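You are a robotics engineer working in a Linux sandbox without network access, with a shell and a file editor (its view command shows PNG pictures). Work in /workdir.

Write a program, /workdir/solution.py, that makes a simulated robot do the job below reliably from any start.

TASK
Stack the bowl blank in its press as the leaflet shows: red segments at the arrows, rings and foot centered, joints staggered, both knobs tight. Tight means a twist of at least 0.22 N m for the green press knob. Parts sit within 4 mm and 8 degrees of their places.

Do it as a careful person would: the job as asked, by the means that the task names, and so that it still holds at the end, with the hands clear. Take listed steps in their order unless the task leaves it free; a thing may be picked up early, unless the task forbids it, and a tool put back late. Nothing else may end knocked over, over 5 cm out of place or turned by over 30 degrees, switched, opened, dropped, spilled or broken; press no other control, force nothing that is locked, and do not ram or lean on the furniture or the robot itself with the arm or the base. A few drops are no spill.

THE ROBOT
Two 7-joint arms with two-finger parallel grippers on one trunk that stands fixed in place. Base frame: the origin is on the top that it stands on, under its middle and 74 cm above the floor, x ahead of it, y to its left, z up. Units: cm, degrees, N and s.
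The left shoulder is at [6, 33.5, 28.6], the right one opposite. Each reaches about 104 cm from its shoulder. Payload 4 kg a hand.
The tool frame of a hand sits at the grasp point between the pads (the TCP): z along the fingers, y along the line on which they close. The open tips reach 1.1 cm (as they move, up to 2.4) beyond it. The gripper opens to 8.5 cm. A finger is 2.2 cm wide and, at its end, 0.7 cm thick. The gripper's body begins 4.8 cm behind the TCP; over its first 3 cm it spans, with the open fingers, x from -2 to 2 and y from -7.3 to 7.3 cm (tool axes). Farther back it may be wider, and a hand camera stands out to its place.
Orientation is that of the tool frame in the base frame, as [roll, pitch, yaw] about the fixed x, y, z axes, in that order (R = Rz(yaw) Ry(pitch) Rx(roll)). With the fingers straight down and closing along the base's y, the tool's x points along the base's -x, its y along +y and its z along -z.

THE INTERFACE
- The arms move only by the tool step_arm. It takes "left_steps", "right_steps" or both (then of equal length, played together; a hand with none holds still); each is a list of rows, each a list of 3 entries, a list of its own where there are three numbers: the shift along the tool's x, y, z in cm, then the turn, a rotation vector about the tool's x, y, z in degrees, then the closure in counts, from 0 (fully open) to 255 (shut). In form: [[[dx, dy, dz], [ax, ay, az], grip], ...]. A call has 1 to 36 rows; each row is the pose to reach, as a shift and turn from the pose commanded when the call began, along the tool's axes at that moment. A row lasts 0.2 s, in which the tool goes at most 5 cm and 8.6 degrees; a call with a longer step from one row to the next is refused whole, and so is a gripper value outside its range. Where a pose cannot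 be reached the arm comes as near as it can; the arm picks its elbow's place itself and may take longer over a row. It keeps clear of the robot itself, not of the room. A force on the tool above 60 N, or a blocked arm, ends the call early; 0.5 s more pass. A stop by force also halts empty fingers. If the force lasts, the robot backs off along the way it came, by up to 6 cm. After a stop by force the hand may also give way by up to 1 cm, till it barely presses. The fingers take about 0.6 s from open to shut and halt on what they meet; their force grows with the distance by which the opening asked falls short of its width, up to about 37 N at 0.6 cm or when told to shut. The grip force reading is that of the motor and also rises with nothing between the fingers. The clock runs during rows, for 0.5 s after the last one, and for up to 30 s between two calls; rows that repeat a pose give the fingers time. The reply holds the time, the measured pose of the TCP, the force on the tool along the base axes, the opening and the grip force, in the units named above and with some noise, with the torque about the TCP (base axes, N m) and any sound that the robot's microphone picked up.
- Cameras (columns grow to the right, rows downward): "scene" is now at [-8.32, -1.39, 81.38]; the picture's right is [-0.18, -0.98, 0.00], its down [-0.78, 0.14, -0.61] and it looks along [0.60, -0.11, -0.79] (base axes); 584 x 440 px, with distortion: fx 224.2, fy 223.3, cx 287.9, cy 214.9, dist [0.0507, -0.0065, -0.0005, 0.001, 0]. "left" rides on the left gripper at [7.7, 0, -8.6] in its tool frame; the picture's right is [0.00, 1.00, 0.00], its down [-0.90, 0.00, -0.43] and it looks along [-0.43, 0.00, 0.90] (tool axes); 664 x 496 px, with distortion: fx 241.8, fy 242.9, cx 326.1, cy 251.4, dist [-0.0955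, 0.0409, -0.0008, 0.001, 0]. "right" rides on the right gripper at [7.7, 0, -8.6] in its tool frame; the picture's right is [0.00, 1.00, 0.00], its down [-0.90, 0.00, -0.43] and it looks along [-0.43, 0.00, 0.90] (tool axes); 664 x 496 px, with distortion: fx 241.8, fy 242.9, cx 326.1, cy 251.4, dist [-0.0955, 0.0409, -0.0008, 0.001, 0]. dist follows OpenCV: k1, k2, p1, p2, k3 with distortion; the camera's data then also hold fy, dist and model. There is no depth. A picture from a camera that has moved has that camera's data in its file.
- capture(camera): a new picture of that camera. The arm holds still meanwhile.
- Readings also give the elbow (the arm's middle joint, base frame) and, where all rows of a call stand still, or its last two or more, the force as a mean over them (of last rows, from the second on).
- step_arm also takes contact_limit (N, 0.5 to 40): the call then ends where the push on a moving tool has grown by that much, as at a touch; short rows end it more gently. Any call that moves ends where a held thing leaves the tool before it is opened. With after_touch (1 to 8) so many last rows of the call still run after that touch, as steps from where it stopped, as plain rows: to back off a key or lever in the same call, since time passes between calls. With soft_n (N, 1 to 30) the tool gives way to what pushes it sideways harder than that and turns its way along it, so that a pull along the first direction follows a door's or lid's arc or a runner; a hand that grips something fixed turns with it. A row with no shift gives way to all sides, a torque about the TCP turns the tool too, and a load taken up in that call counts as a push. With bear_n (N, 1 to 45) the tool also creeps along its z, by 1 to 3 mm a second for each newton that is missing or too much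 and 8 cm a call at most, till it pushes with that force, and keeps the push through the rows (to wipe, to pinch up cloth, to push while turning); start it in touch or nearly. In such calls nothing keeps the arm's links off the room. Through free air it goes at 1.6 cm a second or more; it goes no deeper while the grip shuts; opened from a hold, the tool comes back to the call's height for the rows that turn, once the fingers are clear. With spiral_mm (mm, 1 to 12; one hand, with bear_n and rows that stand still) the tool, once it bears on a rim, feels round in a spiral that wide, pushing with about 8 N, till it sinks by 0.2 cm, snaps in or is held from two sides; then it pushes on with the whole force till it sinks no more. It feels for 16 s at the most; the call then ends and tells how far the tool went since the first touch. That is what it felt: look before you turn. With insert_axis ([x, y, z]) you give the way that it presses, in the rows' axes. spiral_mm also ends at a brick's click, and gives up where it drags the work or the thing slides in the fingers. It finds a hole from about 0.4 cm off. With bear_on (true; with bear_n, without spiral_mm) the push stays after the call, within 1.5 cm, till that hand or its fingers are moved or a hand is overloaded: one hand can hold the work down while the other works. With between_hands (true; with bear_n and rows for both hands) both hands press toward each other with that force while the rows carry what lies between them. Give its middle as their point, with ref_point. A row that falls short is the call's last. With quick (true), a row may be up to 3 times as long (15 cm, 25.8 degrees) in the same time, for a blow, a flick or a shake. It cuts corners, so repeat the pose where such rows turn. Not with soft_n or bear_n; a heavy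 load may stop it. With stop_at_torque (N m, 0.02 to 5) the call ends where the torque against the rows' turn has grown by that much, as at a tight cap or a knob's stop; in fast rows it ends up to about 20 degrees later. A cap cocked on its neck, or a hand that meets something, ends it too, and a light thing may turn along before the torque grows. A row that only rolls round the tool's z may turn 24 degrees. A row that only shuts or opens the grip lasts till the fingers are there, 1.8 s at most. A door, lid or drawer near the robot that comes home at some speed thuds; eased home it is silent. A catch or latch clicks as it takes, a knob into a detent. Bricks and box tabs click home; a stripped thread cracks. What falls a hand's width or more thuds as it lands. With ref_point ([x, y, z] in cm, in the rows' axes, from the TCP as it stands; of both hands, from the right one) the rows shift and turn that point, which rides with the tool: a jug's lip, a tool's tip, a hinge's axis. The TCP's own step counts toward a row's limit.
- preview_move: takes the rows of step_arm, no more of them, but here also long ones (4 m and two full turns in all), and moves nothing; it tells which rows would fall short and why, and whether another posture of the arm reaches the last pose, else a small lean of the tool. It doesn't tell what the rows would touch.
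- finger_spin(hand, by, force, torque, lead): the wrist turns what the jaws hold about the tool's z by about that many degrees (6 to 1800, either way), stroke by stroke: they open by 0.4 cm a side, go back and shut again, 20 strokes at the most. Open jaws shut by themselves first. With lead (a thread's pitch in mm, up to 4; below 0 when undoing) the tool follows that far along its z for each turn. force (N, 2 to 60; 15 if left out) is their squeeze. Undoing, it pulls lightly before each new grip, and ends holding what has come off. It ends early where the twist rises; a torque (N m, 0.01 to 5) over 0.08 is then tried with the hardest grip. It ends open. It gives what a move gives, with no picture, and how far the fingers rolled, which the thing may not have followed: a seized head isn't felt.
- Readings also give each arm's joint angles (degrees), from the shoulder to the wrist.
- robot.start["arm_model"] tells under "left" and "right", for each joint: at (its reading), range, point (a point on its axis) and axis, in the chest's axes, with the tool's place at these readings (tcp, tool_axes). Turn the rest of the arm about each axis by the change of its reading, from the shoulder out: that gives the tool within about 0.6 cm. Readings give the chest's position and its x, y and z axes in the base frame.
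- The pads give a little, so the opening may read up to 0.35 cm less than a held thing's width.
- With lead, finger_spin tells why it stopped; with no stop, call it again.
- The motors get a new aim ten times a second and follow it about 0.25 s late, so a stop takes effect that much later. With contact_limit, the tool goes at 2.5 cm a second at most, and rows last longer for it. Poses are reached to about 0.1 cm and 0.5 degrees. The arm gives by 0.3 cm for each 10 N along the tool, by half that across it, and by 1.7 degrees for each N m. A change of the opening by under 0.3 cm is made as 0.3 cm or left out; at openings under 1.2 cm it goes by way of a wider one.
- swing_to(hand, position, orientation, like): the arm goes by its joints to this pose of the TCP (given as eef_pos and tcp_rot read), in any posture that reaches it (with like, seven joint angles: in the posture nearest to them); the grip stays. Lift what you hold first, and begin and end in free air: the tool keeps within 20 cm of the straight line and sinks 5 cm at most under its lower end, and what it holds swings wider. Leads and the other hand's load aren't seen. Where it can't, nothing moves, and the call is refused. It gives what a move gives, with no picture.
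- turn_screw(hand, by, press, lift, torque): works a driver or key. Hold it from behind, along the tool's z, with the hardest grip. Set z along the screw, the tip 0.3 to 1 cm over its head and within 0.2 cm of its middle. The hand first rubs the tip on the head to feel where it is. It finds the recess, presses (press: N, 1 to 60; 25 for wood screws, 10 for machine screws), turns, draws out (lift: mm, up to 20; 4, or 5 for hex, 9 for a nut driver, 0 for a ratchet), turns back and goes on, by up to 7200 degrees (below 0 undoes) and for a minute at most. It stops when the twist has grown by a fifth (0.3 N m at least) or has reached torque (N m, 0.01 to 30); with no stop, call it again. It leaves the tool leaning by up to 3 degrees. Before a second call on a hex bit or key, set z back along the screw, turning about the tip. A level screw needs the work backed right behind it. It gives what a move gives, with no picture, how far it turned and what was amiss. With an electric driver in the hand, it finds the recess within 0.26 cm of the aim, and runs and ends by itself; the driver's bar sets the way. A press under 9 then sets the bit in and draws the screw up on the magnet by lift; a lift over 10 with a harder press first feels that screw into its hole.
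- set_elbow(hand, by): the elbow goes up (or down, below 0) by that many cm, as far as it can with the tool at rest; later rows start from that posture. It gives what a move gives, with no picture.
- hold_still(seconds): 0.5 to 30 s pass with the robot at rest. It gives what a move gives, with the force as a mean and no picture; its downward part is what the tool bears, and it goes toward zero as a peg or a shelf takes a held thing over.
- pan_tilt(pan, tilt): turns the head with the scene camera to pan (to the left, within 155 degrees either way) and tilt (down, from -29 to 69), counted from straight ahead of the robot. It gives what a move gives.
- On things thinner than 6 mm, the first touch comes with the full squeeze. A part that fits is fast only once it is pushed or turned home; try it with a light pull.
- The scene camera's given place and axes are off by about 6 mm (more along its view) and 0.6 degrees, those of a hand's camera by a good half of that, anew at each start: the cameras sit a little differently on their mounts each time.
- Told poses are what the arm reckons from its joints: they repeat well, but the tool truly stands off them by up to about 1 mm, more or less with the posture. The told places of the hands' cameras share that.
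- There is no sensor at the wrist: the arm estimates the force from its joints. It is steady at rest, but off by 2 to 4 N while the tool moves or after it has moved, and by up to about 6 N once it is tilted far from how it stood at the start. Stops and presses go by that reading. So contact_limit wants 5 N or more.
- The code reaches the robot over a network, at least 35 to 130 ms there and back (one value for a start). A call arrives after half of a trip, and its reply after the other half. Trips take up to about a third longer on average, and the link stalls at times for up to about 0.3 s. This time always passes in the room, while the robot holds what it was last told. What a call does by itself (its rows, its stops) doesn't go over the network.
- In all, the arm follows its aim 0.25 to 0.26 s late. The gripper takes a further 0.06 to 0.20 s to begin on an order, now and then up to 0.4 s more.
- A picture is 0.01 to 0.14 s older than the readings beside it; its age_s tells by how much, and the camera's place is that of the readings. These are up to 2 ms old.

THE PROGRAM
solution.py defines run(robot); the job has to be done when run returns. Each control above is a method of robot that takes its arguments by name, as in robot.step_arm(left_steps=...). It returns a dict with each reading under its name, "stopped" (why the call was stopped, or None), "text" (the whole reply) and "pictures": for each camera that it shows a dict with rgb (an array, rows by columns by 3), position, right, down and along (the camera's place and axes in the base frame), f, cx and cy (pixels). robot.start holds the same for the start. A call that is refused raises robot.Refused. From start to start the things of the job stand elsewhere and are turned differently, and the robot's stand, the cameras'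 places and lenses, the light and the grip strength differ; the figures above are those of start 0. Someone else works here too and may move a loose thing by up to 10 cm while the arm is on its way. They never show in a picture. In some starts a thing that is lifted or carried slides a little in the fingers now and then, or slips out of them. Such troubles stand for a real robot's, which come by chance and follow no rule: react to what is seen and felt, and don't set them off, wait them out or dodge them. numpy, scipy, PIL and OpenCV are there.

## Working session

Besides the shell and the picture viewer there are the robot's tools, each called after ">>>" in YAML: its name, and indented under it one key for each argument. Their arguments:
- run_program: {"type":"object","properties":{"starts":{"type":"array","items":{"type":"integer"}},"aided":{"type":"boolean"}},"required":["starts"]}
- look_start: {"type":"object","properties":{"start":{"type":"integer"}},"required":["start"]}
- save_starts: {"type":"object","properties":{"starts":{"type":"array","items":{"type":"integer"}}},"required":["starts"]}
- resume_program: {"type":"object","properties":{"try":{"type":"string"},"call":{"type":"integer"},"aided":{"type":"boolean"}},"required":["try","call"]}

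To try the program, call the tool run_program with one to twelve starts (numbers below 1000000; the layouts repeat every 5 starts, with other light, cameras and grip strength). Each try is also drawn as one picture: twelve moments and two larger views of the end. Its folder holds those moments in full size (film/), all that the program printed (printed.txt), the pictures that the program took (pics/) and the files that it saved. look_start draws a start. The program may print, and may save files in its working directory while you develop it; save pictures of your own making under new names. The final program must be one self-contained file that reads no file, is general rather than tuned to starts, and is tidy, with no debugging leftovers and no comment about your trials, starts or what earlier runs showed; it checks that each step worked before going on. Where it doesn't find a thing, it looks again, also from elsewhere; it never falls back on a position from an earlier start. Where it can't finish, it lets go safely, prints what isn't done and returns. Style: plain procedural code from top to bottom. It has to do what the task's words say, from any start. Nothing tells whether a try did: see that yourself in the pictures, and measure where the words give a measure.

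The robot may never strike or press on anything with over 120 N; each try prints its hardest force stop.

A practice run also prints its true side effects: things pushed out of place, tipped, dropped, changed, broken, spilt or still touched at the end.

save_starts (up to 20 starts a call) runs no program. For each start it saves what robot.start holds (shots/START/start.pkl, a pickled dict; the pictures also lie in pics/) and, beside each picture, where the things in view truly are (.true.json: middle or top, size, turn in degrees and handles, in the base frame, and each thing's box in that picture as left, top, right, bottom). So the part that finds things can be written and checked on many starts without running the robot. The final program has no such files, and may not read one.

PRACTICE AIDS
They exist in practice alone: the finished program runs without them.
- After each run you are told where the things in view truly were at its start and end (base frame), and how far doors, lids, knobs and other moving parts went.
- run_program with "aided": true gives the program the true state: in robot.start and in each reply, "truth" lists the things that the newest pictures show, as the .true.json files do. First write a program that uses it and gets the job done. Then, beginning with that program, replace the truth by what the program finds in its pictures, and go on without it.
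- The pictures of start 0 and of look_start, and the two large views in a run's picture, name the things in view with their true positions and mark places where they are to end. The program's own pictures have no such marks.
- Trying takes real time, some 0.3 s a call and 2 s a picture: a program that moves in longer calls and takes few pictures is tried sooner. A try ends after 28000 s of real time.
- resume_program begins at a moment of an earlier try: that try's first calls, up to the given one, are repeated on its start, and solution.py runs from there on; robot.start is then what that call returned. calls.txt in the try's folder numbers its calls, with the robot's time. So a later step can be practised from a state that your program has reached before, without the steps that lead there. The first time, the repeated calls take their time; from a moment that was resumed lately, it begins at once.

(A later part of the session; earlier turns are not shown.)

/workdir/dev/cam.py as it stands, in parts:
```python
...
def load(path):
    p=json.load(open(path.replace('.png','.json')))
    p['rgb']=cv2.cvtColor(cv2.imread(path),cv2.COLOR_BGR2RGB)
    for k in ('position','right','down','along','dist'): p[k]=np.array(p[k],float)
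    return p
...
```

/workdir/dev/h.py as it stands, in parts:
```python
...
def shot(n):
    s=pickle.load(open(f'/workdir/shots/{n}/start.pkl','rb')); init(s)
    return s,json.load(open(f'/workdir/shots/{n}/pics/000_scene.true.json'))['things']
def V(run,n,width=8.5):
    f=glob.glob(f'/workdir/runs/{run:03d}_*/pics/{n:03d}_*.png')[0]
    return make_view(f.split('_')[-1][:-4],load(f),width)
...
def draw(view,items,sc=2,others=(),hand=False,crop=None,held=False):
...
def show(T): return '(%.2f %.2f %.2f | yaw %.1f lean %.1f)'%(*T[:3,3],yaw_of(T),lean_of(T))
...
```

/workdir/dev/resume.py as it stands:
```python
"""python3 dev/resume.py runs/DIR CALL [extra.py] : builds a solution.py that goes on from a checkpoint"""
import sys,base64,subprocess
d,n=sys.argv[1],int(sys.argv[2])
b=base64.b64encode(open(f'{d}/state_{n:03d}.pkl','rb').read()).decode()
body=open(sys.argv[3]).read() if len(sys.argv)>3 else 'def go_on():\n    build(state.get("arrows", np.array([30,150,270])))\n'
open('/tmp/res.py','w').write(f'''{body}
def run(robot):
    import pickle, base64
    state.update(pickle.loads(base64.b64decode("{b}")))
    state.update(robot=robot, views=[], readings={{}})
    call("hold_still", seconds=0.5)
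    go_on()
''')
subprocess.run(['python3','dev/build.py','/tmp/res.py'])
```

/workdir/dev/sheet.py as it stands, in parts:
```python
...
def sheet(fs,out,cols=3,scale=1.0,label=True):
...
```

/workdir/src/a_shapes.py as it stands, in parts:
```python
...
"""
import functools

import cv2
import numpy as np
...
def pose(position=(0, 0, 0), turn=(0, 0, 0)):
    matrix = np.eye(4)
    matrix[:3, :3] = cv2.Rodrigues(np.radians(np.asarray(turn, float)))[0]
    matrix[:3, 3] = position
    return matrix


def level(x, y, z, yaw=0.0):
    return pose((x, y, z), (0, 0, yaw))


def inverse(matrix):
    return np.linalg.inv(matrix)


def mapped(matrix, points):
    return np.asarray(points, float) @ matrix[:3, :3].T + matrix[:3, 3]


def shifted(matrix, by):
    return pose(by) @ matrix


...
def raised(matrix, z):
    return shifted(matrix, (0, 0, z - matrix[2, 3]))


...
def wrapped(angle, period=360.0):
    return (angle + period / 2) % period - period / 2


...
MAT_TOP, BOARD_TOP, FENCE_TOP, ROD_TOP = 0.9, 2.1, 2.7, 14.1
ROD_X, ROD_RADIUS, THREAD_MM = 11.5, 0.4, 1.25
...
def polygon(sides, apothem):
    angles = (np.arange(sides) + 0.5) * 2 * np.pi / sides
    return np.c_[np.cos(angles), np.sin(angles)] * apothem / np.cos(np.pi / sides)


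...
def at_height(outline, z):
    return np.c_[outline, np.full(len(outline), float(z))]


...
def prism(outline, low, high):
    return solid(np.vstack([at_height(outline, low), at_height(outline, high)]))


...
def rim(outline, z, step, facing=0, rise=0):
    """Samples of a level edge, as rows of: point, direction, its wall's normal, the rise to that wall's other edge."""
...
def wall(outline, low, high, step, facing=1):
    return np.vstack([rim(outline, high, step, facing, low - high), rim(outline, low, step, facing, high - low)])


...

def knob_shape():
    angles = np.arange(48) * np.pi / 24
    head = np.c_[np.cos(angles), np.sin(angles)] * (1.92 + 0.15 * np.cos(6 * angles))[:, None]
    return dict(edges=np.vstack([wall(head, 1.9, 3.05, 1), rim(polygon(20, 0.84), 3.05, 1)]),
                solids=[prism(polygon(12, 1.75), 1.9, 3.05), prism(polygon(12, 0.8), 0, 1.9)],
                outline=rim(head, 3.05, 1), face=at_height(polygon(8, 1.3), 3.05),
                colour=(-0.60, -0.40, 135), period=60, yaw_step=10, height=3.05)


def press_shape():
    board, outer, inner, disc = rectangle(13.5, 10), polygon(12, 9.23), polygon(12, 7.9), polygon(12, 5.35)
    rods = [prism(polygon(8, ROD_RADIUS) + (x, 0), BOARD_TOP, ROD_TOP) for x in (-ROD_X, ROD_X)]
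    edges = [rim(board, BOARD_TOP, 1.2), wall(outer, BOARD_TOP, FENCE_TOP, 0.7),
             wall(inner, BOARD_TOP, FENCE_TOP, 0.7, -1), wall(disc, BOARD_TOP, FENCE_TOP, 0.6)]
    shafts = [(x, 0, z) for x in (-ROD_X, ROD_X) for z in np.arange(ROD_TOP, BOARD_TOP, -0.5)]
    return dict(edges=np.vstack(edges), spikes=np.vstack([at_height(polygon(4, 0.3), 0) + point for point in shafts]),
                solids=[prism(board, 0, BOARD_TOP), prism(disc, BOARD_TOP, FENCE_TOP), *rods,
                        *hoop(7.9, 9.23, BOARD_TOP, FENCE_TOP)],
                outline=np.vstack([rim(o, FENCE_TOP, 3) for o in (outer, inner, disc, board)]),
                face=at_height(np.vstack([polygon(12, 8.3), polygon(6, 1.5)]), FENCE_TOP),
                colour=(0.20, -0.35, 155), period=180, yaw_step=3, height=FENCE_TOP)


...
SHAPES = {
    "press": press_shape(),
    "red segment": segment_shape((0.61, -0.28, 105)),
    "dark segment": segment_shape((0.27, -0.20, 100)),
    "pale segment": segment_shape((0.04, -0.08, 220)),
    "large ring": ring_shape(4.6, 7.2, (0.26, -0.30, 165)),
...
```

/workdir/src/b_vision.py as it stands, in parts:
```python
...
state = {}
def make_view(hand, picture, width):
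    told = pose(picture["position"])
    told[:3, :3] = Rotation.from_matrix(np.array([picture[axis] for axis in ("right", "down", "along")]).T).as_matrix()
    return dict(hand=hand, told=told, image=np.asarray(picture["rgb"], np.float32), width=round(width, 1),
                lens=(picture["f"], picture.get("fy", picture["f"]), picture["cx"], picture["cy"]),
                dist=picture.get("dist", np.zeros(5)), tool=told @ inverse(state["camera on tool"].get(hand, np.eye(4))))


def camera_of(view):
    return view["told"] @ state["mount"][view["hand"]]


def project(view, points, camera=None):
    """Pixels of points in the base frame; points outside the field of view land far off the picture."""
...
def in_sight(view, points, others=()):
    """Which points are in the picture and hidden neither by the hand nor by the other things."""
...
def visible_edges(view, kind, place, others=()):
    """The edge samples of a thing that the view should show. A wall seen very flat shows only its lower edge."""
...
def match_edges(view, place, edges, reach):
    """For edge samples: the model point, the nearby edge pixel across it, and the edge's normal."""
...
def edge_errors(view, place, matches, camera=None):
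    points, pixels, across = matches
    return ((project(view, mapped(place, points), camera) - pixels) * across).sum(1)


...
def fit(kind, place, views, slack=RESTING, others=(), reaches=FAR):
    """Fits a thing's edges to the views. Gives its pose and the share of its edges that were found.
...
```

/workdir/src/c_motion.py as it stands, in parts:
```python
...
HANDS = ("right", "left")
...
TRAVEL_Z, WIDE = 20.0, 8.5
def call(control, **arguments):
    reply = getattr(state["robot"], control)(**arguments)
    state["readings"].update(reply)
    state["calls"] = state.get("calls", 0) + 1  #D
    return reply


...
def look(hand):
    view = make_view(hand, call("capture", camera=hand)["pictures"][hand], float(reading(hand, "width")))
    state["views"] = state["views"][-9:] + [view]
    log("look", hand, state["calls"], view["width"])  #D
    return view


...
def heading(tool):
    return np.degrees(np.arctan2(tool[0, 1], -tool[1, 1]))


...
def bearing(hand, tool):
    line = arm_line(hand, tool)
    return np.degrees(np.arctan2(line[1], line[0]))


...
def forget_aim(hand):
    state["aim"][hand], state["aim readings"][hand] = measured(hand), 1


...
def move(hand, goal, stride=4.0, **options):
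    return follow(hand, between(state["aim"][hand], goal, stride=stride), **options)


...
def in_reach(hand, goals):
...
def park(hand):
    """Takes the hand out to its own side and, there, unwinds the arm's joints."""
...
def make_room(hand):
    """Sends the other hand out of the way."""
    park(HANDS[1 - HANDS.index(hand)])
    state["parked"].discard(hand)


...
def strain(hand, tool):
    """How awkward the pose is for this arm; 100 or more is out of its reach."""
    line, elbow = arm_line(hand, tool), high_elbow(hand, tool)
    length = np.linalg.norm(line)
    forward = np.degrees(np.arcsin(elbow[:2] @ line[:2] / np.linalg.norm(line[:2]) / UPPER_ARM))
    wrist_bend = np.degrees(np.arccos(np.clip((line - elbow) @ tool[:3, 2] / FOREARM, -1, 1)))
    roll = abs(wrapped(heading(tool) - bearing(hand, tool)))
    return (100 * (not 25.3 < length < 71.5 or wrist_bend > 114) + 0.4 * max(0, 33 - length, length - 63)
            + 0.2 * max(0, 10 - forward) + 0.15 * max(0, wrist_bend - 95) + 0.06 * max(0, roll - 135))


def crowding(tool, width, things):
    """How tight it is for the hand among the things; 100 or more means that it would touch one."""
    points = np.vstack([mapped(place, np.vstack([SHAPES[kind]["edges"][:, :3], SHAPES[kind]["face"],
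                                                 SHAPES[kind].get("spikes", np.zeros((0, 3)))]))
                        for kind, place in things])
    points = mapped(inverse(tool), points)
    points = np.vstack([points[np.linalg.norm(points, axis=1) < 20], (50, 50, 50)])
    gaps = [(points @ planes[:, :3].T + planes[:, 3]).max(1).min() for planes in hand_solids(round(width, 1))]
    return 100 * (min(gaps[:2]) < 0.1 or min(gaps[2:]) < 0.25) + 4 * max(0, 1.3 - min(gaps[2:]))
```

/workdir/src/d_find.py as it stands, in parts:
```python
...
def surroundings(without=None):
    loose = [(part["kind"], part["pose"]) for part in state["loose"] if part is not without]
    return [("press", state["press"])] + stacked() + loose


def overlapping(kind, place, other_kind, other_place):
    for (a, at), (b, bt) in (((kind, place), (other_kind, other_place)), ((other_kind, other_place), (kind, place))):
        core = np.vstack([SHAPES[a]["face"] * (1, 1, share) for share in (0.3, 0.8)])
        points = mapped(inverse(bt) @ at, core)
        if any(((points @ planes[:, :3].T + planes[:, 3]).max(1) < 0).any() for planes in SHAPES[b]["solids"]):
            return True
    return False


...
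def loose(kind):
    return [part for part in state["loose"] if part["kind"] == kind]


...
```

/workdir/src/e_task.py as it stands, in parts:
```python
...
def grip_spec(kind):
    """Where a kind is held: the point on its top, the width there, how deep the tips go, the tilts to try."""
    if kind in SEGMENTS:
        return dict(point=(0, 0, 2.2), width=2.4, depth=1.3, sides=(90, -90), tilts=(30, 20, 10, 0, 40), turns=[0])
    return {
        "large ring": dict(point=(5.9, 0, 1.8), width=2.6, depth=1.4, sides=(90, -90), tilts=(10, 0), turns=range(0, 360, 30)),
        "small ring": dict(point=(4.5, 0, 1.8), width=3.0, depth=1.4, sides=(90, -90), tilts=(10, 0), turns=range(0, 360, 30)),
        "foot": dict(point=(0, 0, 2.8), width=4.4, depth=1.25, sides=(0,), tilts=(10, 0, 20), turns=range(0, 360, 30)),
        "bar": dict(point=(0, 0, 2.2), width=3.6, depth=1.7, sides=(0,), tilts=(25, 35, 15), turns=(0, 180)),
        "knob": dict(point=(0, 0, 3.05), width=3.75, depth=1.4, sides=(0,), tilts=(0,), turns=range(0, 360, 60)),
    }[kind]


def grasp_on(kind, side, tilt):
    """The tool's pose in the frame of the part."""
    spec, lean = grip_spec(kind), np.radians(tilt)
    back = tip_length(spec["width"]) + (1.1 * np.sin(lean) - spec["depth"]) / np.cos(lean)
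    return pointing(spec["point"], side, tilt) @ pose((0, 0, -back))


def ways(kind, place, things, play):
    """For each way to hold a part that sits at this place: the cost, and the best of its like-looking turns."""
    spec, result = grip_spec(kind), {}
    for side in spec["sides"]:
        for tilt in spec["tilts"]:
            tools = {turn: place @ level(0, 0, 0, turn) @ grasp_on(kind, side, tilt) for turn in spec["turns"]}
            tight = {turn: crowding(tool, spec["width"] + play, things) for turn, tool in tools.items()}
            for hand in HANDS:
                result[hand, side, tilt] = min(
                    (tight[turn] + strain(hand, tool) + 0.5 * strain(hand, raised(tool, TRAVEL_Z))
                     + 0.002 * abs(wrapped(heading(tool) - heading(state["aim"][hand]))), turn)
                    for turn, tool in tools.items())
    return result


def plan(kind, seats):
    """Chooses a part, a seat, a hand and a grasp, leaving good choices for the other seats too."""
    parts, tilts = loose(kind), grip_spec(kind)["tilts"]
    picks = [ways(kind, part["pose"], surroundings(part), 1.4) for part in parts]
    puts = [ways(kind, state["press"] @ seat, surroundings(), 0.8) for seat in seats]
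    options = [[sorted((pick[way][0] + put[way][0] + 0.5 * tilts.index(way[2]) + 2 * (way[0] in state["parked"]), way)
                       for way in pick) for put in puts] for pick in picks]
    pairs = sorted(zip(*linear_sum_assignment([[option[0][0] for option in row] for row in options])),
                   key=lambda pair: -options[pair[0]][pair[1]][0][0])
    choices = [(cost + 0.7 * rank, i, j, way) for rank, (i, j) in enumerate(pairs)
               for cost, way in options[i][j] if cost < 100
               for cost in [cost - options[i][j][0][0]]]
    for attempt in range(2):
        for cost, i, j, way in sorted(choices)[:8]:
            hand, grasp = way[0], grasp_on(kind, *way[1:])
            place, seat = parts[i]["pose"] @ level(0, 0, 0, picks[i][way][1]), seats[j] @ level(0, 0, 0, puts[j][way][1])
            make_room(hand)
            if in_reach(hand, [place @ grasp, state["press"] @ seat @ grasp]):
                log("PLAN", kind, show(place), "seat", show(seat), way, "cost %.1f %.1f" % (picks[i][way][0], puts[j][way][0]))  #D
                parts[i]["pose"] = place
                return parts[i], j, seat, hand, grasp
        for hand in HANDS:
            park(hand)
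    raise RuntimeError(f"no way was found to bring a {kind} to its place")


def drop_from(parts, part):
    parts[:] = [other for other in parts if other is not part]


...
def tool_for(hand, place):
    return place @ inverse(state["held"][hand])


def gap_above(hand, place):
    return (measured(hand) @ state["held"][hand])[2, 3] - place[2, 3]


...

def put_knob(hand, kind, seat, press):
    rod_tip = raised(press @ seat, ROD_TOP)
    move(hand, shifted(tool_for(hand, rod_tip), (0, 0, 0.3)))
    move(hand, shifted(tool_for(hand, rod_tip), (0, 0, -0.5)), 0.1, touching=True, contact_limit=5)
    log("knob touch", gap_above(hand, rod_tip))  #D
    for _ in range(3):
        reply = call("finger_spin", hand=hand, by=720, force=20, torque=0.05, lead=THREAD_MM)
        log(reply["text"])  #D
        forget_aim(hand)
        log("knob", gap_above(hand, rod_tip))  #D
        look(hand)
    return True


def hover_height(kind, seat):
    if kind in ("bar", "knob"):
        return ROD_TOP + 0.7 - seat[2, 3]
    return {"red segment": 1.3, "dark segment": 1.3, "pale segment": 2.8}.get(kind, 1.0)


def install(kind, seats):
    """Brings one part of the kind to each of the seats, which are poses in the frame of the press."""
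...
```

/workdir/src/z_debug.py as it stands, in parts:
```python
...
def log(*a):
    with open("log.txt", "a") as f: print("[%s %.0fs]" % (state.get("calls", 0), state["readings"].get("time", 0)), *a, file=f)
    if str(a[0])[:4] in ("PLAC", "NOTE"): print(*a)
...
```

```bash
cd /workdir && ls runs/009_start0/pics | tail -8; cat runs/009_start0/printed.txt | tail -30; python3 - <<'E'
import json
for n in range(5):
    d=json.load(open(f'shots/{n}/pics/000_scene.true.json'))
    print(n,[ (t['name'],t.get('middle',t.get('top')),t.get('size'),t.get('turn')) for t in d['things'] if 'knob' in t['name'] or 'bar' in t['name']])
E
```

```text
379_left.json
379_left.png
385_left.json
385_left.png
388_left.json
388_left.png
390_left.json
390_left.png
PLACED pale segment 1.00 error [ 0.03 -0.05  0.13] [-0.01 -0.17 -0.13]
PLACED large ring 0.89 error [0.11 0.   0.07] [0.04 0.05 0.01]
PLACED small ring 1.00 error [0.09 0.05 0.09] [-0.05 -0.17 -0.07]
PLACED foot 0.99 error [-0.11  0.14  0.03] [ 0.07 -0.11 -0.  ]
PLACED bar 0.96 error [-0.04  0.04  0.08] [-0.28 -0.16  0.07]
Traceback (most recent call last):
  File "solution.py", line 1111, in run
    go_on()
    ~~~~~^^
  File "solution.py", line 1104, in go_on
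    build(state.get("arrows", np.array([30,150,270])))
    ~~~~~^^^^^^^^^^^^^^^^^^^^^^^^^^^^^^^^^^^^^^^^^^^^^
  File "solution.py", line 1088, in build
    install(kind, [seat for seat in seats if all(apart(seat, place) > 1 for _, place in state["stack"])])
    ~~~~~~~^^^^^^^^^^^^^^^^^^^^^^^^^^^^^^^^^^^^^^^^^^^^^^^^^^^^^^^^^^^^^^^^^^^^^^^^^^^^^^^^^^^^^^^^^^^^^^
  File "solution.py", line 1016, in install
    part, index, seat, hand, grasp = plan(kind, seats)
                                     ~~~~^^^^^^^^^^^^^
  File "solution.py", line 874, in plan
    raise RuntimeError(f"no way was found to bring a {kind} to its place")
RuntimeError: no way was found to bring a knob to its place
0 []
1 []
2 []
3 []
4 []
```

View /workdir/runs/009_start0/film.png

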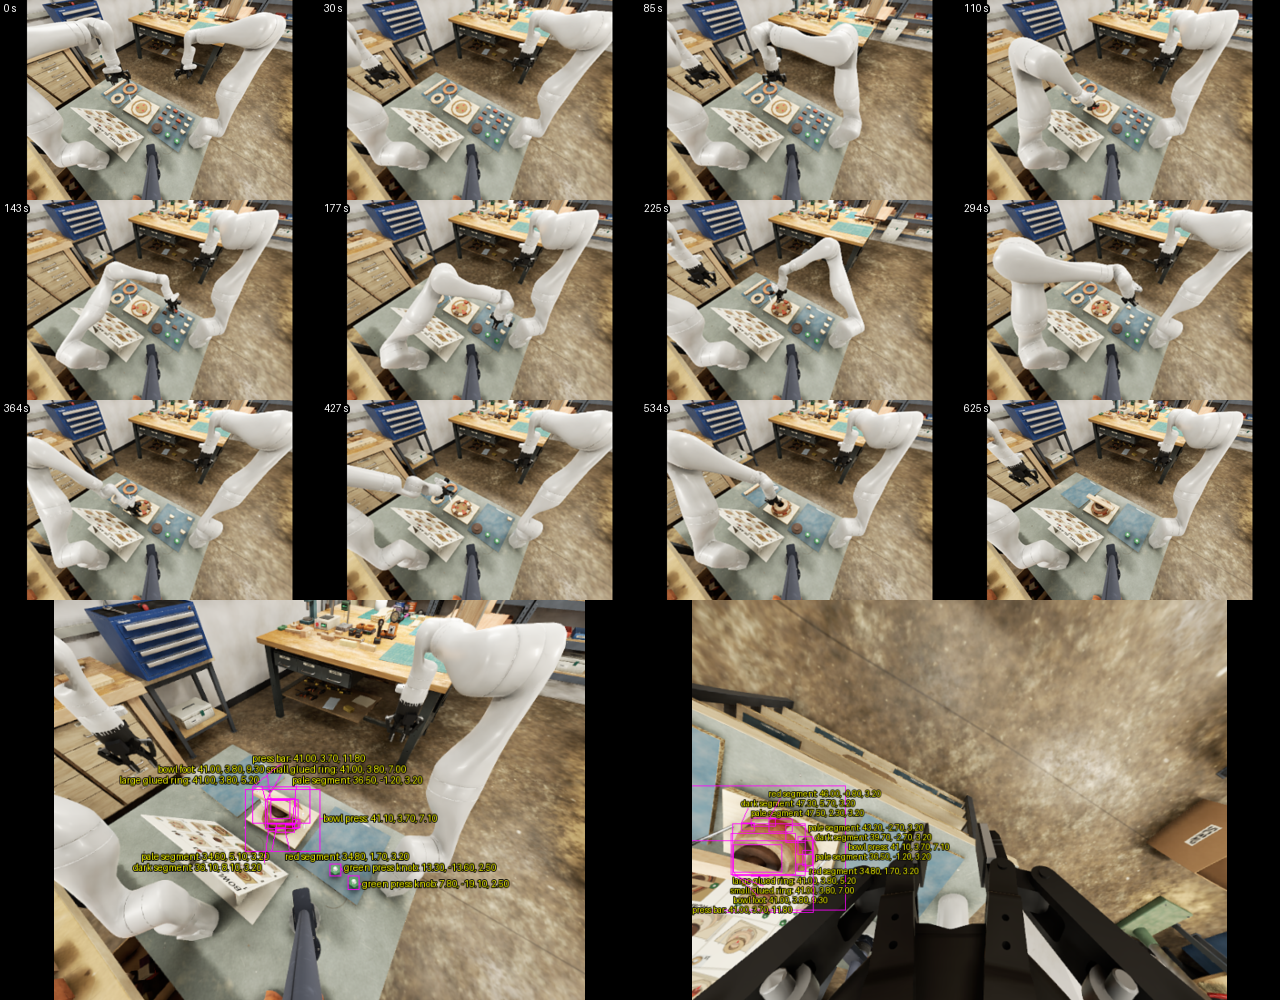

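```bash
cd /workdir && cat dev/sheet.py; python3 dev/sheet.py runs/009_start0 2 1.0 388 390; python3 - <<'E'
import json
for n in range(5):
    for c in ('scene','left','right'):
        d=json.load(open(f'shots/{n}/pics/000_{c}.true.json'))
        print(n,c,[ t for t in d['things'] if 'knob' in str(t) ][:2], len(d['things']))
E
```

```text
import sys,cv2,numpy as np
def sheet(fs,out,cols=3,scale=1.0,label=True):
    ims=[]
    for f in fs:
        im=cv2.imread(f) if isinstance(f,str) else f
        if scale!=1: im=cv2.resize(im,None,fx=scale,fy=scale,interpolation=cv2.INTER_AREA if scale<1 else cv2.INTER_CUBIC)
        if label and isinstance(f,str): cv2.putText(im,f.split('/')[-1][:-4],(5,18),0,0.6,(0,255,255),2)
        ims.append(im)
    h=max(i.shape[0] for i in ims); w=max(i.shape[1] for i in ims)
    ims=[cv2.copyMakeBorder(i,0,h-i.shape[0],0,w-i.shape[1],0) for i in ims]
    while len(ims)%cols: ims.append(np.zeros_like(ims[0]))
    cv2.imwrite(out,np.vstack([np.hstack(ims[i:i+cols]) for i in range(0,len(ims),cols)]))
if __name__=='__main__':
    import glob
    d=sys.argv[1]; cols=int(sys.argv[2]); sc=float(sys.argv[3])
    fs=[sorted(glob.glob(f'{d}/pics/{int(a):03d}_*.png'))[0] for a in sys.argv[4:]]
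    sheet(fs,'v/a.png',cols,sc)
0 scene [] 16
0 left [] 16
0 right [] 16
1 scene [] 16
1 left [] 16
1 right [] 16
2 scene [] 16
2 left [] 16
2 right [] 16
3 scene [] 16
3 left [] 16
3 right [] 16
4 scene [] 16
4 left [] 16
4 right [] 16
```

View /workdir/v/a.png

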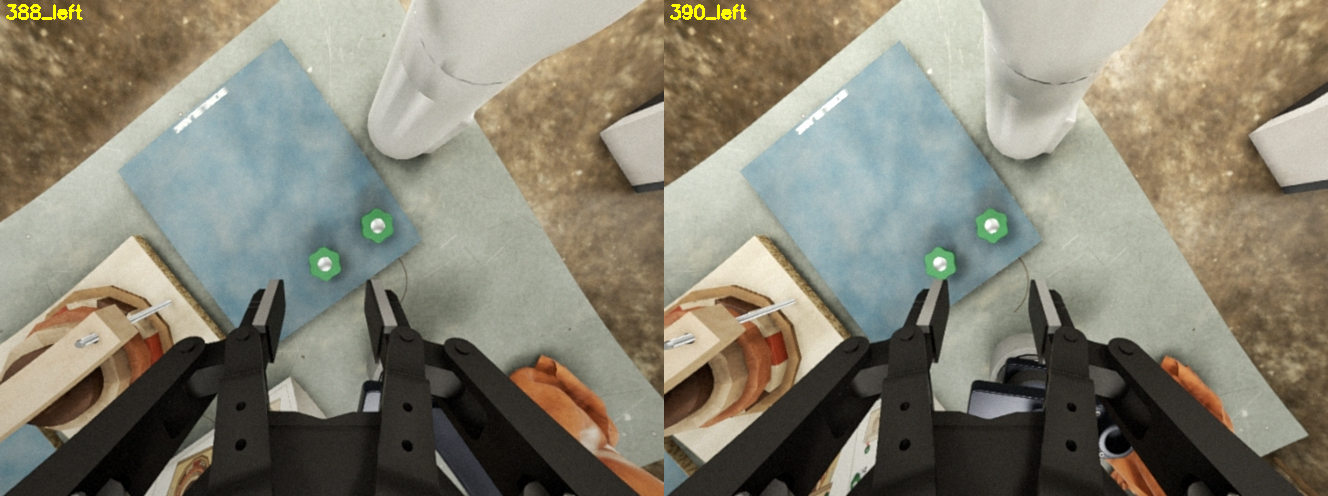

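```bash
cd /workdir/dev && cat > k1.py <<'E'
from h import *
s,_=shot(0)
st=pickle.load(open('/workdir/runs/009_start0/state_344.pkl','rb'))
state['mount']=st['mount']; state['tint']=st['tint']
# widths by picture from log
import re
pics=sorted(glob.glob('/workdir/runs/009_start0/pics/*_*.png'))
K=[level(13.3,-13.6,0.9),level(7.8,-19.1,0.9)]
res=[]
for f in pics:
    if 'scene' in f: continue
    v=make_view(f.split('_')[-1][:-4],load(f),3.5)
    for k in K:
        c=mapped(k,[(0,0,2)])
        if in_sight(v,c)[0]:
            e=camera_of(v)[:3,3]; d=np.linalg.norm(e-c[0]); el=np.degrees(np.arcsin((e-c[0])[2]/d))
            res.append((d,el,f,k))
res.sort(key=lambda r:r[0])
ims=[]
for d,el,f,k in res[:15]:
    v=make_view(f.split('_')[-1][:-4],load(f),3.5)
    uv=project(v,mapped(k,[(0,0,1.6)]))[0]
    print(f[-16:],round(d,1),round(el),uv)
    r=int(250*3/d)
    M=np.float32([[150/r,0,150-uv[0]*150/r],[0,150/r,150-uv[1]*150/r]])
    ims.append(cv2.warpAffine(v['image'][...,::-1].astype(np.uint8).copy(),M,(300,300),flags=cv2.INTER_CUBIC))
sheet(ims,'/workdir/v/a.png',5)
E
python3 k1.py
```

```text
cs/292_right.png 27.8 39 [615.34 320.26]
ics/390_left.png 30.2 89 [326.01 225.37]
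ics/388_left.png 30.3 82 [323.32 261.81]
ics/388_left.png 30.6 79 [373.37 225.53]
ics/390_left.png 31.1 76 [276.81 261.52]
cs/301_right.png 32.1 33 [ 38.97 189.8 ]
cs/308_right.png 32.7 35 [ 53.92 196.11]
cs/298_right.png 40.5 48 [147.53 237.99]
ics/364_left.png 41.5 46 [507.35 332.79]
ics/362_left.png 45.5 41 [548.82 332.09]
cs/298_right.png 45.8 41 [ 95.87 235.48]
ics/364_left.png 46.8 40 [561.57 336.73]
ics/362_left.png 51.3 36 [606.38 337.24]
```

View /workdir/v/a.png

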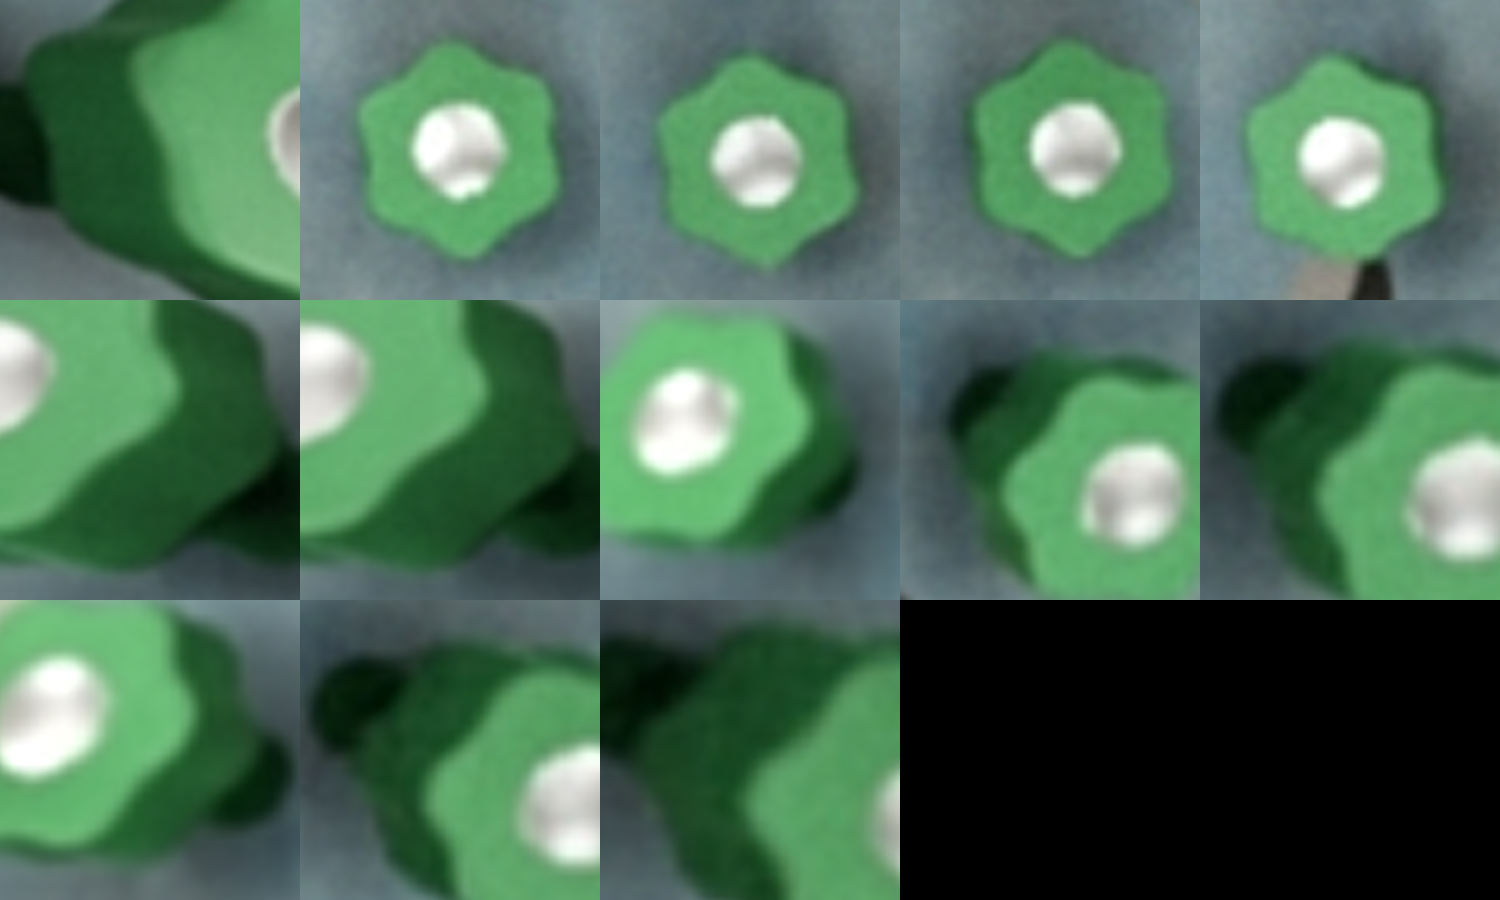

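```bash
cd /workdir/dev && cat > k2.py <<'E'
from h import *
from scipy.optimize import least_squares
s,_=shot(0)
st=pickle.load(open('/workdir/runs/009_start0/state_344.pkl','rb'))
state['mount']=st['mount']; state['tint']=st['tint']
def mk(p):
    r0,a6,zb,zt,rc,zc,rh,a12=p
    angles = np.arange(48) * np.pi / 24
    head = np.c_[np.cos(angles), np.sin(angles)] * (r0 + a6 * np.cos(6 * angles)+a12*np.cos(12*angles))[:, None]
    return np.vstack([wall(head, zb, zt, 1), rim(polygon(20, rc), zc, 1), rim(polygon(16,rh),0,1,1,zb)])
views=[V(9,n,w) for n,w in ((292,3.2),(301,3.2),(308,3.2),(298,3.2),(388,4.4),(390,4.4),(362,5.2),(364,5.2))]
p=np.array([1.92,.15,1.6,3.05,.84,3.05,.8,0])
K=[level(13.3,-13.6,0.9,45),level(7.8,-19.1,0.9,43)]
SHAPES['knob']['edges']=mk(p); SHAPES['knob']['solids']=[prism(polygon(12, 1.75), 1.6, 3.05), prism(polygon(12, 0.75), 0, 1.6)]
# per view per knob offsets
items=[]
for k in K:
    best=max((fit('knob',k@level(0,0,0,y),views[4:6]) for y in range(0,60,10)),key=lambda f:f[1]); print(show(best[0]),best[1])
    for v in views:
        if in_sight(v,mapped(k,[(0,0,3)]))[0]:
            T,sh=fit('knob',best[0],[v],np.array([1,1,.01,.1,.1,2])); print('  ',show(T),sh); items.append([v,T])
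for reach in (3,2,2,1.5):
    E=mk(p); SHAPES['knob']['edges']=np.c_[E,np.arange(len(E))]
    M=[]
    for v,T in items:
        e=visible_edges(v,'knob',T); pts,px,ac=match_edges(v,T,e,reach)
        idx=[int(e[np.argmin(np.linalg.norm(e[:,:3]-q,axis=1)),10]) for q in pts]
        M.append((idx,px,ac))
    def res(x):
        E=mk(x[:8]); out=[]
        for (v,T),(idx,px,ac),d in zip(items,M,x[8:].reshape(-1,3)):
            out.append(edge_errors(v,T@pose((d[0],d[1],0),(0,0,d[2])),(E[idx,:3],px,ac)))
        return np.concatenate(out)
    r=least_squares(res,np.r_[p,np.zeros(3*len(items))],loss='cauchy',f_scale=0.4)
    p=r.x[:8]; print(p.round(3),np.median(abs(r.fun)),(abs(r.fun)<.7).mean())
    for it,d in zip(items,r.x[8:].reshape(-1,3)): it[1]=it[1]@pose((d[0],d[1],0),(0,0,d[2]))
SHAPES['knob']['edges']=mk(p)
for v,T in items: print(show(T))
sheet([cv2.resize(draw(v,[('knob',T)],8,crop=5),(300,300)) for v,T in items],'/workdir/v/a.png',5)
E
python3 k2.py
```

```text
(13.15 -13.58 0.87 | yaw 44.5 lean 0.0) 0.8671875
   (13.26 -13.61 0.87 | yaw 44.6 lean 0.0) 0.5714285714285714
   (13.22 -13.63 0.87 | yaw 44.3 lean 0.0) 0.5617977528089888
   (13.26 -13.58 0.87 | yaw 44.3 lean 0.0) 0.8333333333333334
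   (13.15 -13.59 0.87 | yaw 44.4 lean 0.0) 0.75
   (13.15 -13.57 0.87 | yaw 44.5 lean 0.0) 0.9166666666666666
   (13.08 -13.75 0.87 | yaw 44.6 lean 0.0) 0.7692307692307693
   (13.06 -13.71 0.87 | yaw 44.7 lean 0.0) 0.8225806451612904
(7.63 -19.12 0.85 | yaw 45.3 lean 0.0) 0.9705882352941176
   (7.61 -18.95 0.85 | yaw 45.3 lean 0.0) 0.44776119402985076
   (7.70 -19.11 0.85 | yaw 45.3 lean 0.0) 0.8241758241758241
   (7.64 -19.13 0.85 | yaw 45.4 lean 0.0) 0.9411764705882353
   (7.63 -19.11 0.85 | yaw 45.2 lean 0.0) 0.9852941176470589
   (7.50 -19.32 0.85 | yaw 45.3 lean 0.0) 0.6853932584269663
   (7.50 -19.27 0.85 | yaw 45.3 lean 0.0) 0.7888888888888889
[1.93 0.15 1.92 3.03 0.84 3.12 0.81 0.01] 0.2026907772631638 0.8724279835390947
[ 1.93  0.15  1.94  3.03  0.85  3.13  0.8  -0.  ] 0.1940510885555583 0.9423274974253347
[1.93 0.15 1.94 3.02 0.85 3.12 0.81 0.  ] 0.18900959540261564 0.9434156378600823
[1.93 0.15 1.94 3.02 0.85 3.12 0.81 0.  ] 0.18372268793228683 0.9434737923946557
(13.24 -13.65 0.87 | yaw 45.3 lean 0.0)
(13.22 -13.64 0.87 | yaw 45.0 lean 0.0)
(13.26 -13.60 0.87 | yaw 44.9 lean 0.0)
(13.15 -13.61 0.87 | yaw 41.2 lean 0.0)
(13.13 -13.60 0.87 | yaw 44.8 lean 0.0)
(13.08 -13.75 0.87 | yaw 45.0 lean 0.0)
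(13.09 -13.71 0.87 | yaw 44.9 lean 0.0)
(7.61 -18.91 0.85 | yaw 44.0 lean 0.0)
(7.73 -19.13 0.85 | yaw 45.6 lean 0.0)
(7.65 -19.13 0.85 | yaw 46.3 lean 0.0)
(7.63 -19.11 0.85 | yaw 47.2 lean 0.0)
(7.50 -19.34 0.85 | yaw 45.3 lean 0.0)
(7.52 -19.28 0.85 | yaw 45.5 lean 0.0)
```

View /workdir/v/a.png

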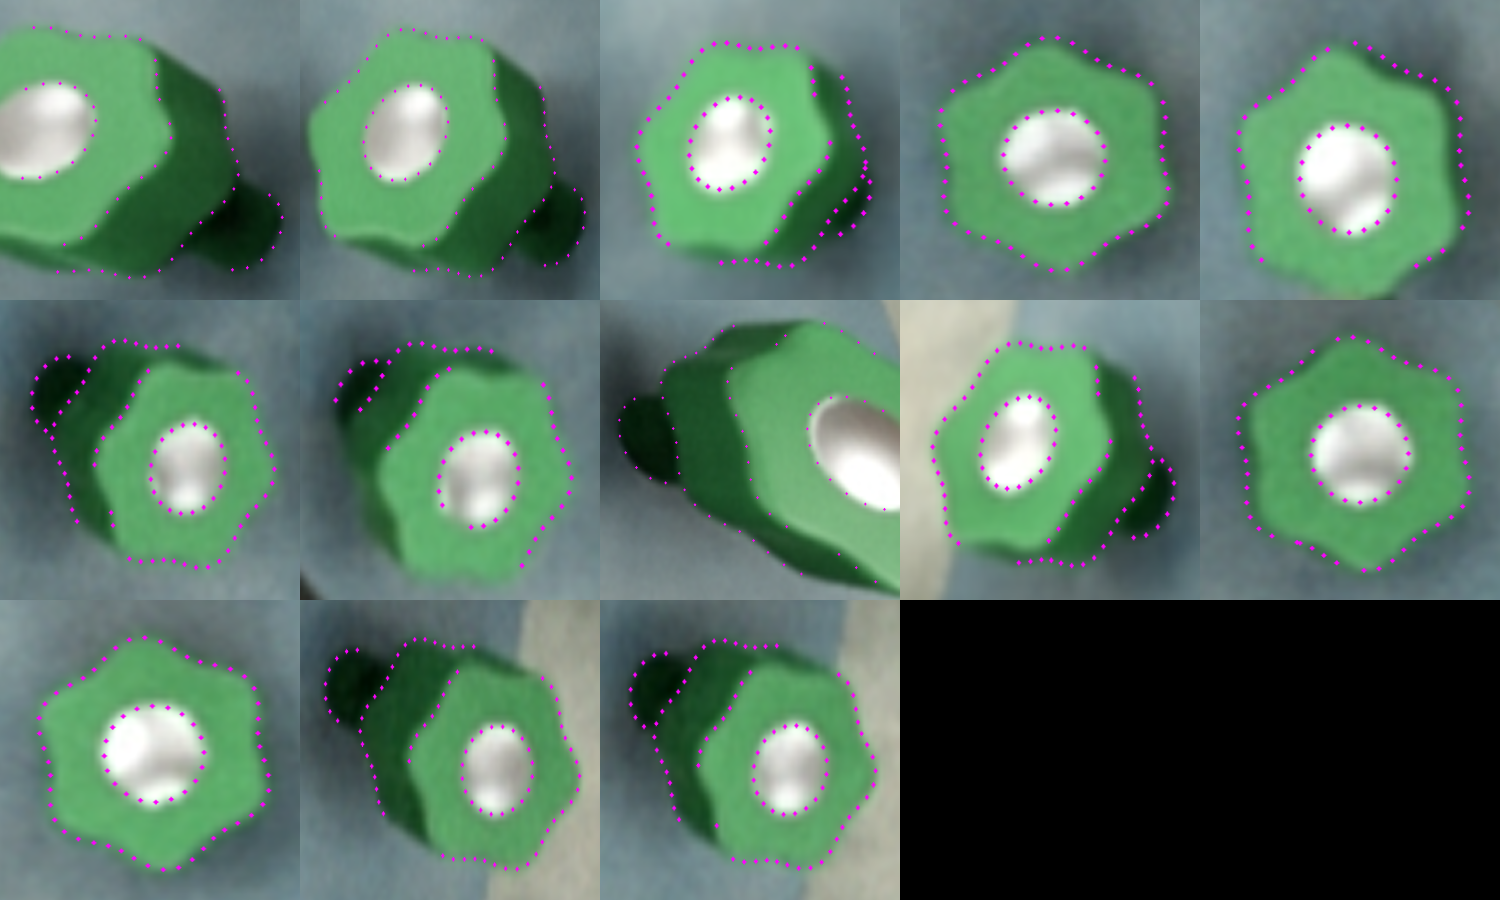

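```bash
cd /workdir && python3 - <<'E'
import re
p='src/a_shapes.py'; s=open(p).read()
old=s[s.index("def knob_shape():"):s.index("def press_shape():")]
new='''def knob_shape():
    angles = np.arange(48) * np.pi / 24
    head = np.c_[np.cos(angles), np.sin(angles)] * (1.92 + 0.15 * np.cos(6 * angles))[:, None]
    cap, hub = rim(polygon(20, 0.84), 3.1, 1), rim(polygon(16, 0.8), 0, 1, 1, 1.9)
    return dict(edges=np.vstack([wall(head, 1.92, 3.0, 1), cap, hub]),
                solids=[prism(polygon(12, 1.75), 1.92, 3.0), prism(polygon(12, 0.77), 0, 1.92)],
                outline=rim(head, 3.0, 1), face=at_height(polygon(8, 1.3), 3.0),
                colour=(-0.60, -0.40, 135), period=60, yaw_step=10, height=3.0)


'''
s=s.replace(old,new); open(p,'w').write(s)

p='src/d_find.py'; s=open(p).read()
s=s.replace("for share in (0.3, 0.8)])","for share in (0.3, 0.6, 0.9)])"); open(p,'w').write(s)

p='src/c_motion.py'; s=open(p).read()
old=s[s.index("    roll = abs(wrapped(heading(tool) - bearing(hand, tool)))"):s.index("def crowding")]
new='''    roll = abs(wrapped(heading(tool) - bearing(hand, tool)))
    to_arm = min(np.linalg.norm(mapped(tool, (9, 0, -11))[:2] - shoulder[:2]) for shoulder in state["shoulder"].values())
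    return (100 * (not 25.3 < length < 71.5 or wrist_bend > 114) + 0.4 * max(0, 33 - length, length - 63)
            + 0.2 * max(0, 10 - forward) + 0.15 * max(0, wrist_bend - 95) + 0.06 * max(0, roll - 135)
            + 0.5 * max(0, 18 - to_arm))


'''
s=s.replace(old,new); open(p,'w').write(s)

p='src/e_task.py'; s=open(p).read()
s=s.replace('"knob": dict(point=(0, 0, 3.05), width=3.75, depth=1.4,','"knob": dict(point=(0, 0, 3.0), width=3.65, depth=1.4,')
old=s[s.index("def ways("):s.index("def drop_from")]
new='''def ways(kind, place, things, play):
    """For each way to hold a part that sits at this place: the cost of each of its like-looking turns."""
    spec, result = grip_spec(kind), {}
    for side, tilt, turn in itertools.product(spec["sides"], spec["tilts"], spec["turns"]):
        tool = place @ level(0, 0, 0, turn) @ grasp_on(kind, side, tilt)
        tight = crowding(tool, spec["width"] + play, things)
        for hand in HANDS:
            result.setdefault((hand, side, tilt), {})[turn] = (
                tight + strain(hand, tool) + 0.5 * strain(hand, raised(tool, TRAVEL_Z))
                + 0.002 * abs(wrapped(heading(tool) - heading(state["aim"][hand]))))
    return result


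def best_choice(kind, picks, puts):
    """The part, seat and way to do next: the hardest pair of the best matching of parts to seats."""
    def cost(way, i, j):
        return (min(picks[i][way].values()) + min(puts[j][way].values())
                + 0.5 * grip_spec(kind)["tilts"].index(way[2]) + 2 * (way[0] in state["parked"]))

    best = [[min((cost(way, i, j), way) for way in picks[i]) for j in range(len(puts))] for i in range(len(picks))]
    pairs = zip(*linear_sum_assignment([[entry[0] for entry in row] for row in best]))
    choices = [(best[i][j][0], i, j, best[i][j][1]) for i, j in pairs if best[i][j][0] < 100]
    return max(choices)[1:] if choices else None


def plan(kind, seats):
    """Chooses a part, a seat, a hand and a grasp that the arm can carry out."""
    parts = loose(kind)
    for _ in range(2):
        picks = [ways(kind, part["pose"], surroundings(part), 1.4) for part in parts]
        puts = [ways(kind, state["press"] @ seat, surroundings(), 0.8) for seat in seats]
        for _ in range(12):
            choice = best_choice(kind, picks, puts)
            if choice is None:
                break
            i, j, way = choice
            hand, grasp = way[0], grasp_on(kind, *way[1:])
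            pick_turn, put_turn = (min(costs, key=costs.get) for costs in (picks[i][way], puts[j][way]))
            place, seat = parts[i]["pose"] @ level(0, 0, 0, pick_turn), seats[j] @ level(0, 0, 0, put_turn)
            make_room(hand)
            if in_reach(hand, [place @ grasp, state["press"] @ seat @ grasp]):
                log("PLAN", kind, show(place), "seat", show(seat), way, "cost %.1f %.1f" % (picks[i][way][pick_turn], puts[j][way][put_turn]))  #D
                parts[i]["pose"] = place
                return parts[i], j, seat, hand, grasp
            if in_reach(hand, [place @ grasp]):
                puts[j][way][put_turn] = 100
            else:
                picks[i][way][pick_turn] = 100
        for hand in HANDS:
            park(hand)
    raise RuntimeError(f"no way was found to bring a {kind} to its place")


'''
s=s.replace(old,new)
old=s[s.index("def put_knob("):s.index("def hover_height")]
new='''def put_knob(hand, kind, seat, press):
    rod_tip = raised(press @ seat, ROD_TOP)
    move(hand, shifted(tool_for(hand, rod_tip), (0, 0, 0.3)))
    move(hand, shifted(tool_for(hand, rod_tip), (0, 0, -0.8)), 0.1, touching=True, contact_limit=6)
    log("knob touch", gap_above(hand, rod_tip))  #D
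    look(hand)
    for by in (360, 720, 1440, 1440):
        reply = call("finger_spin", hand=hand, by=by, force=20, torque=0.05, lead=THREAD_MM)
        log(reply["text"], {k: v for k, v in reply.items() if k not in ("text", "pictures") and k[:4] not in ("left", "righ")})  #D
        forget_aim(hand)
        log("knob", gap_above(hand, rod_tip))  #D
        view = look(hand)
        place, share = fit("knob", view["tool"] @ state["held"][hand], [view], np.array([0.3, 0.3, 0.3, 3, 3, 20]))
        log("seen", show(inverse(press) @ place), share)  #D
    return True


'''
s=s.replace(old,new); open(p,'w').write(s)
p='src/a_shapes.py'; s=open(p).read()
s=s.replace("import functools\n","import functools\nimport itertools\n"); open(p,'w').write(s)
E
cat > /tmp/x.py <<'E'
def go_on():
    state["loose"] = [dict(kind="knob", pose=level(13.2, -13.6, 0.9, 45)), dict(kind="knob", pose=level(7.7, -19.1, 0.9, 45))]
    install("knob", [level(x, 0, 12.9) for x in (-ROD_X, ROD_X)])
E
python3 dev/resume.py runs/009_start0 344 /tmp/x.py; sed -n 342,347p runs/009_start0/calls.txt
```

```text
1131 lines
342 601.0 s step_arm
343 602.2 s step_arm
344 602.2 s capture
345 603.7 s preview_move
346 609.7 s step_arm
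347 609.7 s capture
```

>>> resume_program:
  try: "009_start0"
  call: 344

```text
start 0: the program ran to its end; ended at 907 s after 61 calls; force stops 0; side effects: none; picture: runs/010_start0/film.png
truly, at the start (base frame, cm): bowl press middle [41.1, 3.7, 7.1], turned 48.0 degrees; red segment middle [23.1, -25.6, 2.0], turned 135.0 degrees; pale segment middle [23.0, -35.0, 2.0], turned -42.0 degrees; dark segment middle [18.4, -20.9, 2.0], turned 139.0 degrees; pale segment middle [37.2, -20.8, 2.0], turned 138.0 degrees; red segment middle [27.9, -11.5, 2.0], turned 136.0 degrees; pale segment middle [27.8, -20.9, 2.0], turned -47.0 degrees; dark segment middle [27.7, -30.3, 2.0], turned 131.0 degrees; pale segment middle [13.6, -25.7, 2.0], turned -49.0 degrees; red segment middle [32.5, -25.5, 2.0], turned -47.0 degrees; pale segment middle [23.1, -16.2, 2.0], turned -44.0 degrees; dark segment middle [32.5, -16.1, 2.0], turned 138.0 degrees; pale segment middle [18.3, -30.3, 2.0], turned -41.0 degrees; large glued ring middle [67.0, 13.2, 1.8], turned 42.0 degrees; small glued ring middle [56.3, 25.3, 1.8], turned 52.0 degrees; bowl foot middle [20.2, -6.7, 2.3], turned 45.0 degrees
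truly, at the end (base frame, cm): bowl press middle [41.1, 3.7, 7.1], turned 48.0 degrees; red segment middle [34.8, 1.8, 3.2], turned -162.0 degrees; pale segment middle [36.6, -1.1, 3.2], turned -132.0 degrees; dark segment middle [39.8, -2.7, 3.2], turned -102.0 degrees; pale segment middle [34.7, 5.2, 3.2], turned 168.0 degrees; pale segment middle [47.6, 2.4, 3.2], turned -12.0 degrees; dark segment middle [47.3, 5.8, 3.2], turned 18.0 degrees; red segment middle [46.0, -0.7, 3.2], turned -42.0 degrees; pale segment middle [43.2, -2.6, 3.2], turned -72.0 degrees; dark segment middle [36.2, 8.2, 3.2], turned 138.0 degrees; large glued ring middle [41.1, 3.8, 5.2], turned 33.0 degrees; small glued ring middle [40.9, 3.9, 7.0], turned 47.0 degrees; bowl foot middle [41.1, 3.9, 9.3], turned 25.0 degrees; press bar middle [41.1, 3.8, 11.8], turned -132.0 degrees; green press knob middle [48.8, 12.3, 14.4], turned 127.0 degrees; green press knob middle [31.1, 18.0, 1.5], turned -135.0 degrees
PLACED knob 0.58 error [-0.01 -0.02 -0.02] [-0.16  1.02 11.42]
NOTE firm fit knob 0.7916666666666666
PLACED knob 0.30 error [ 0.02 -0.02 -0.08] [-1.16 -0.42  1.79]
```

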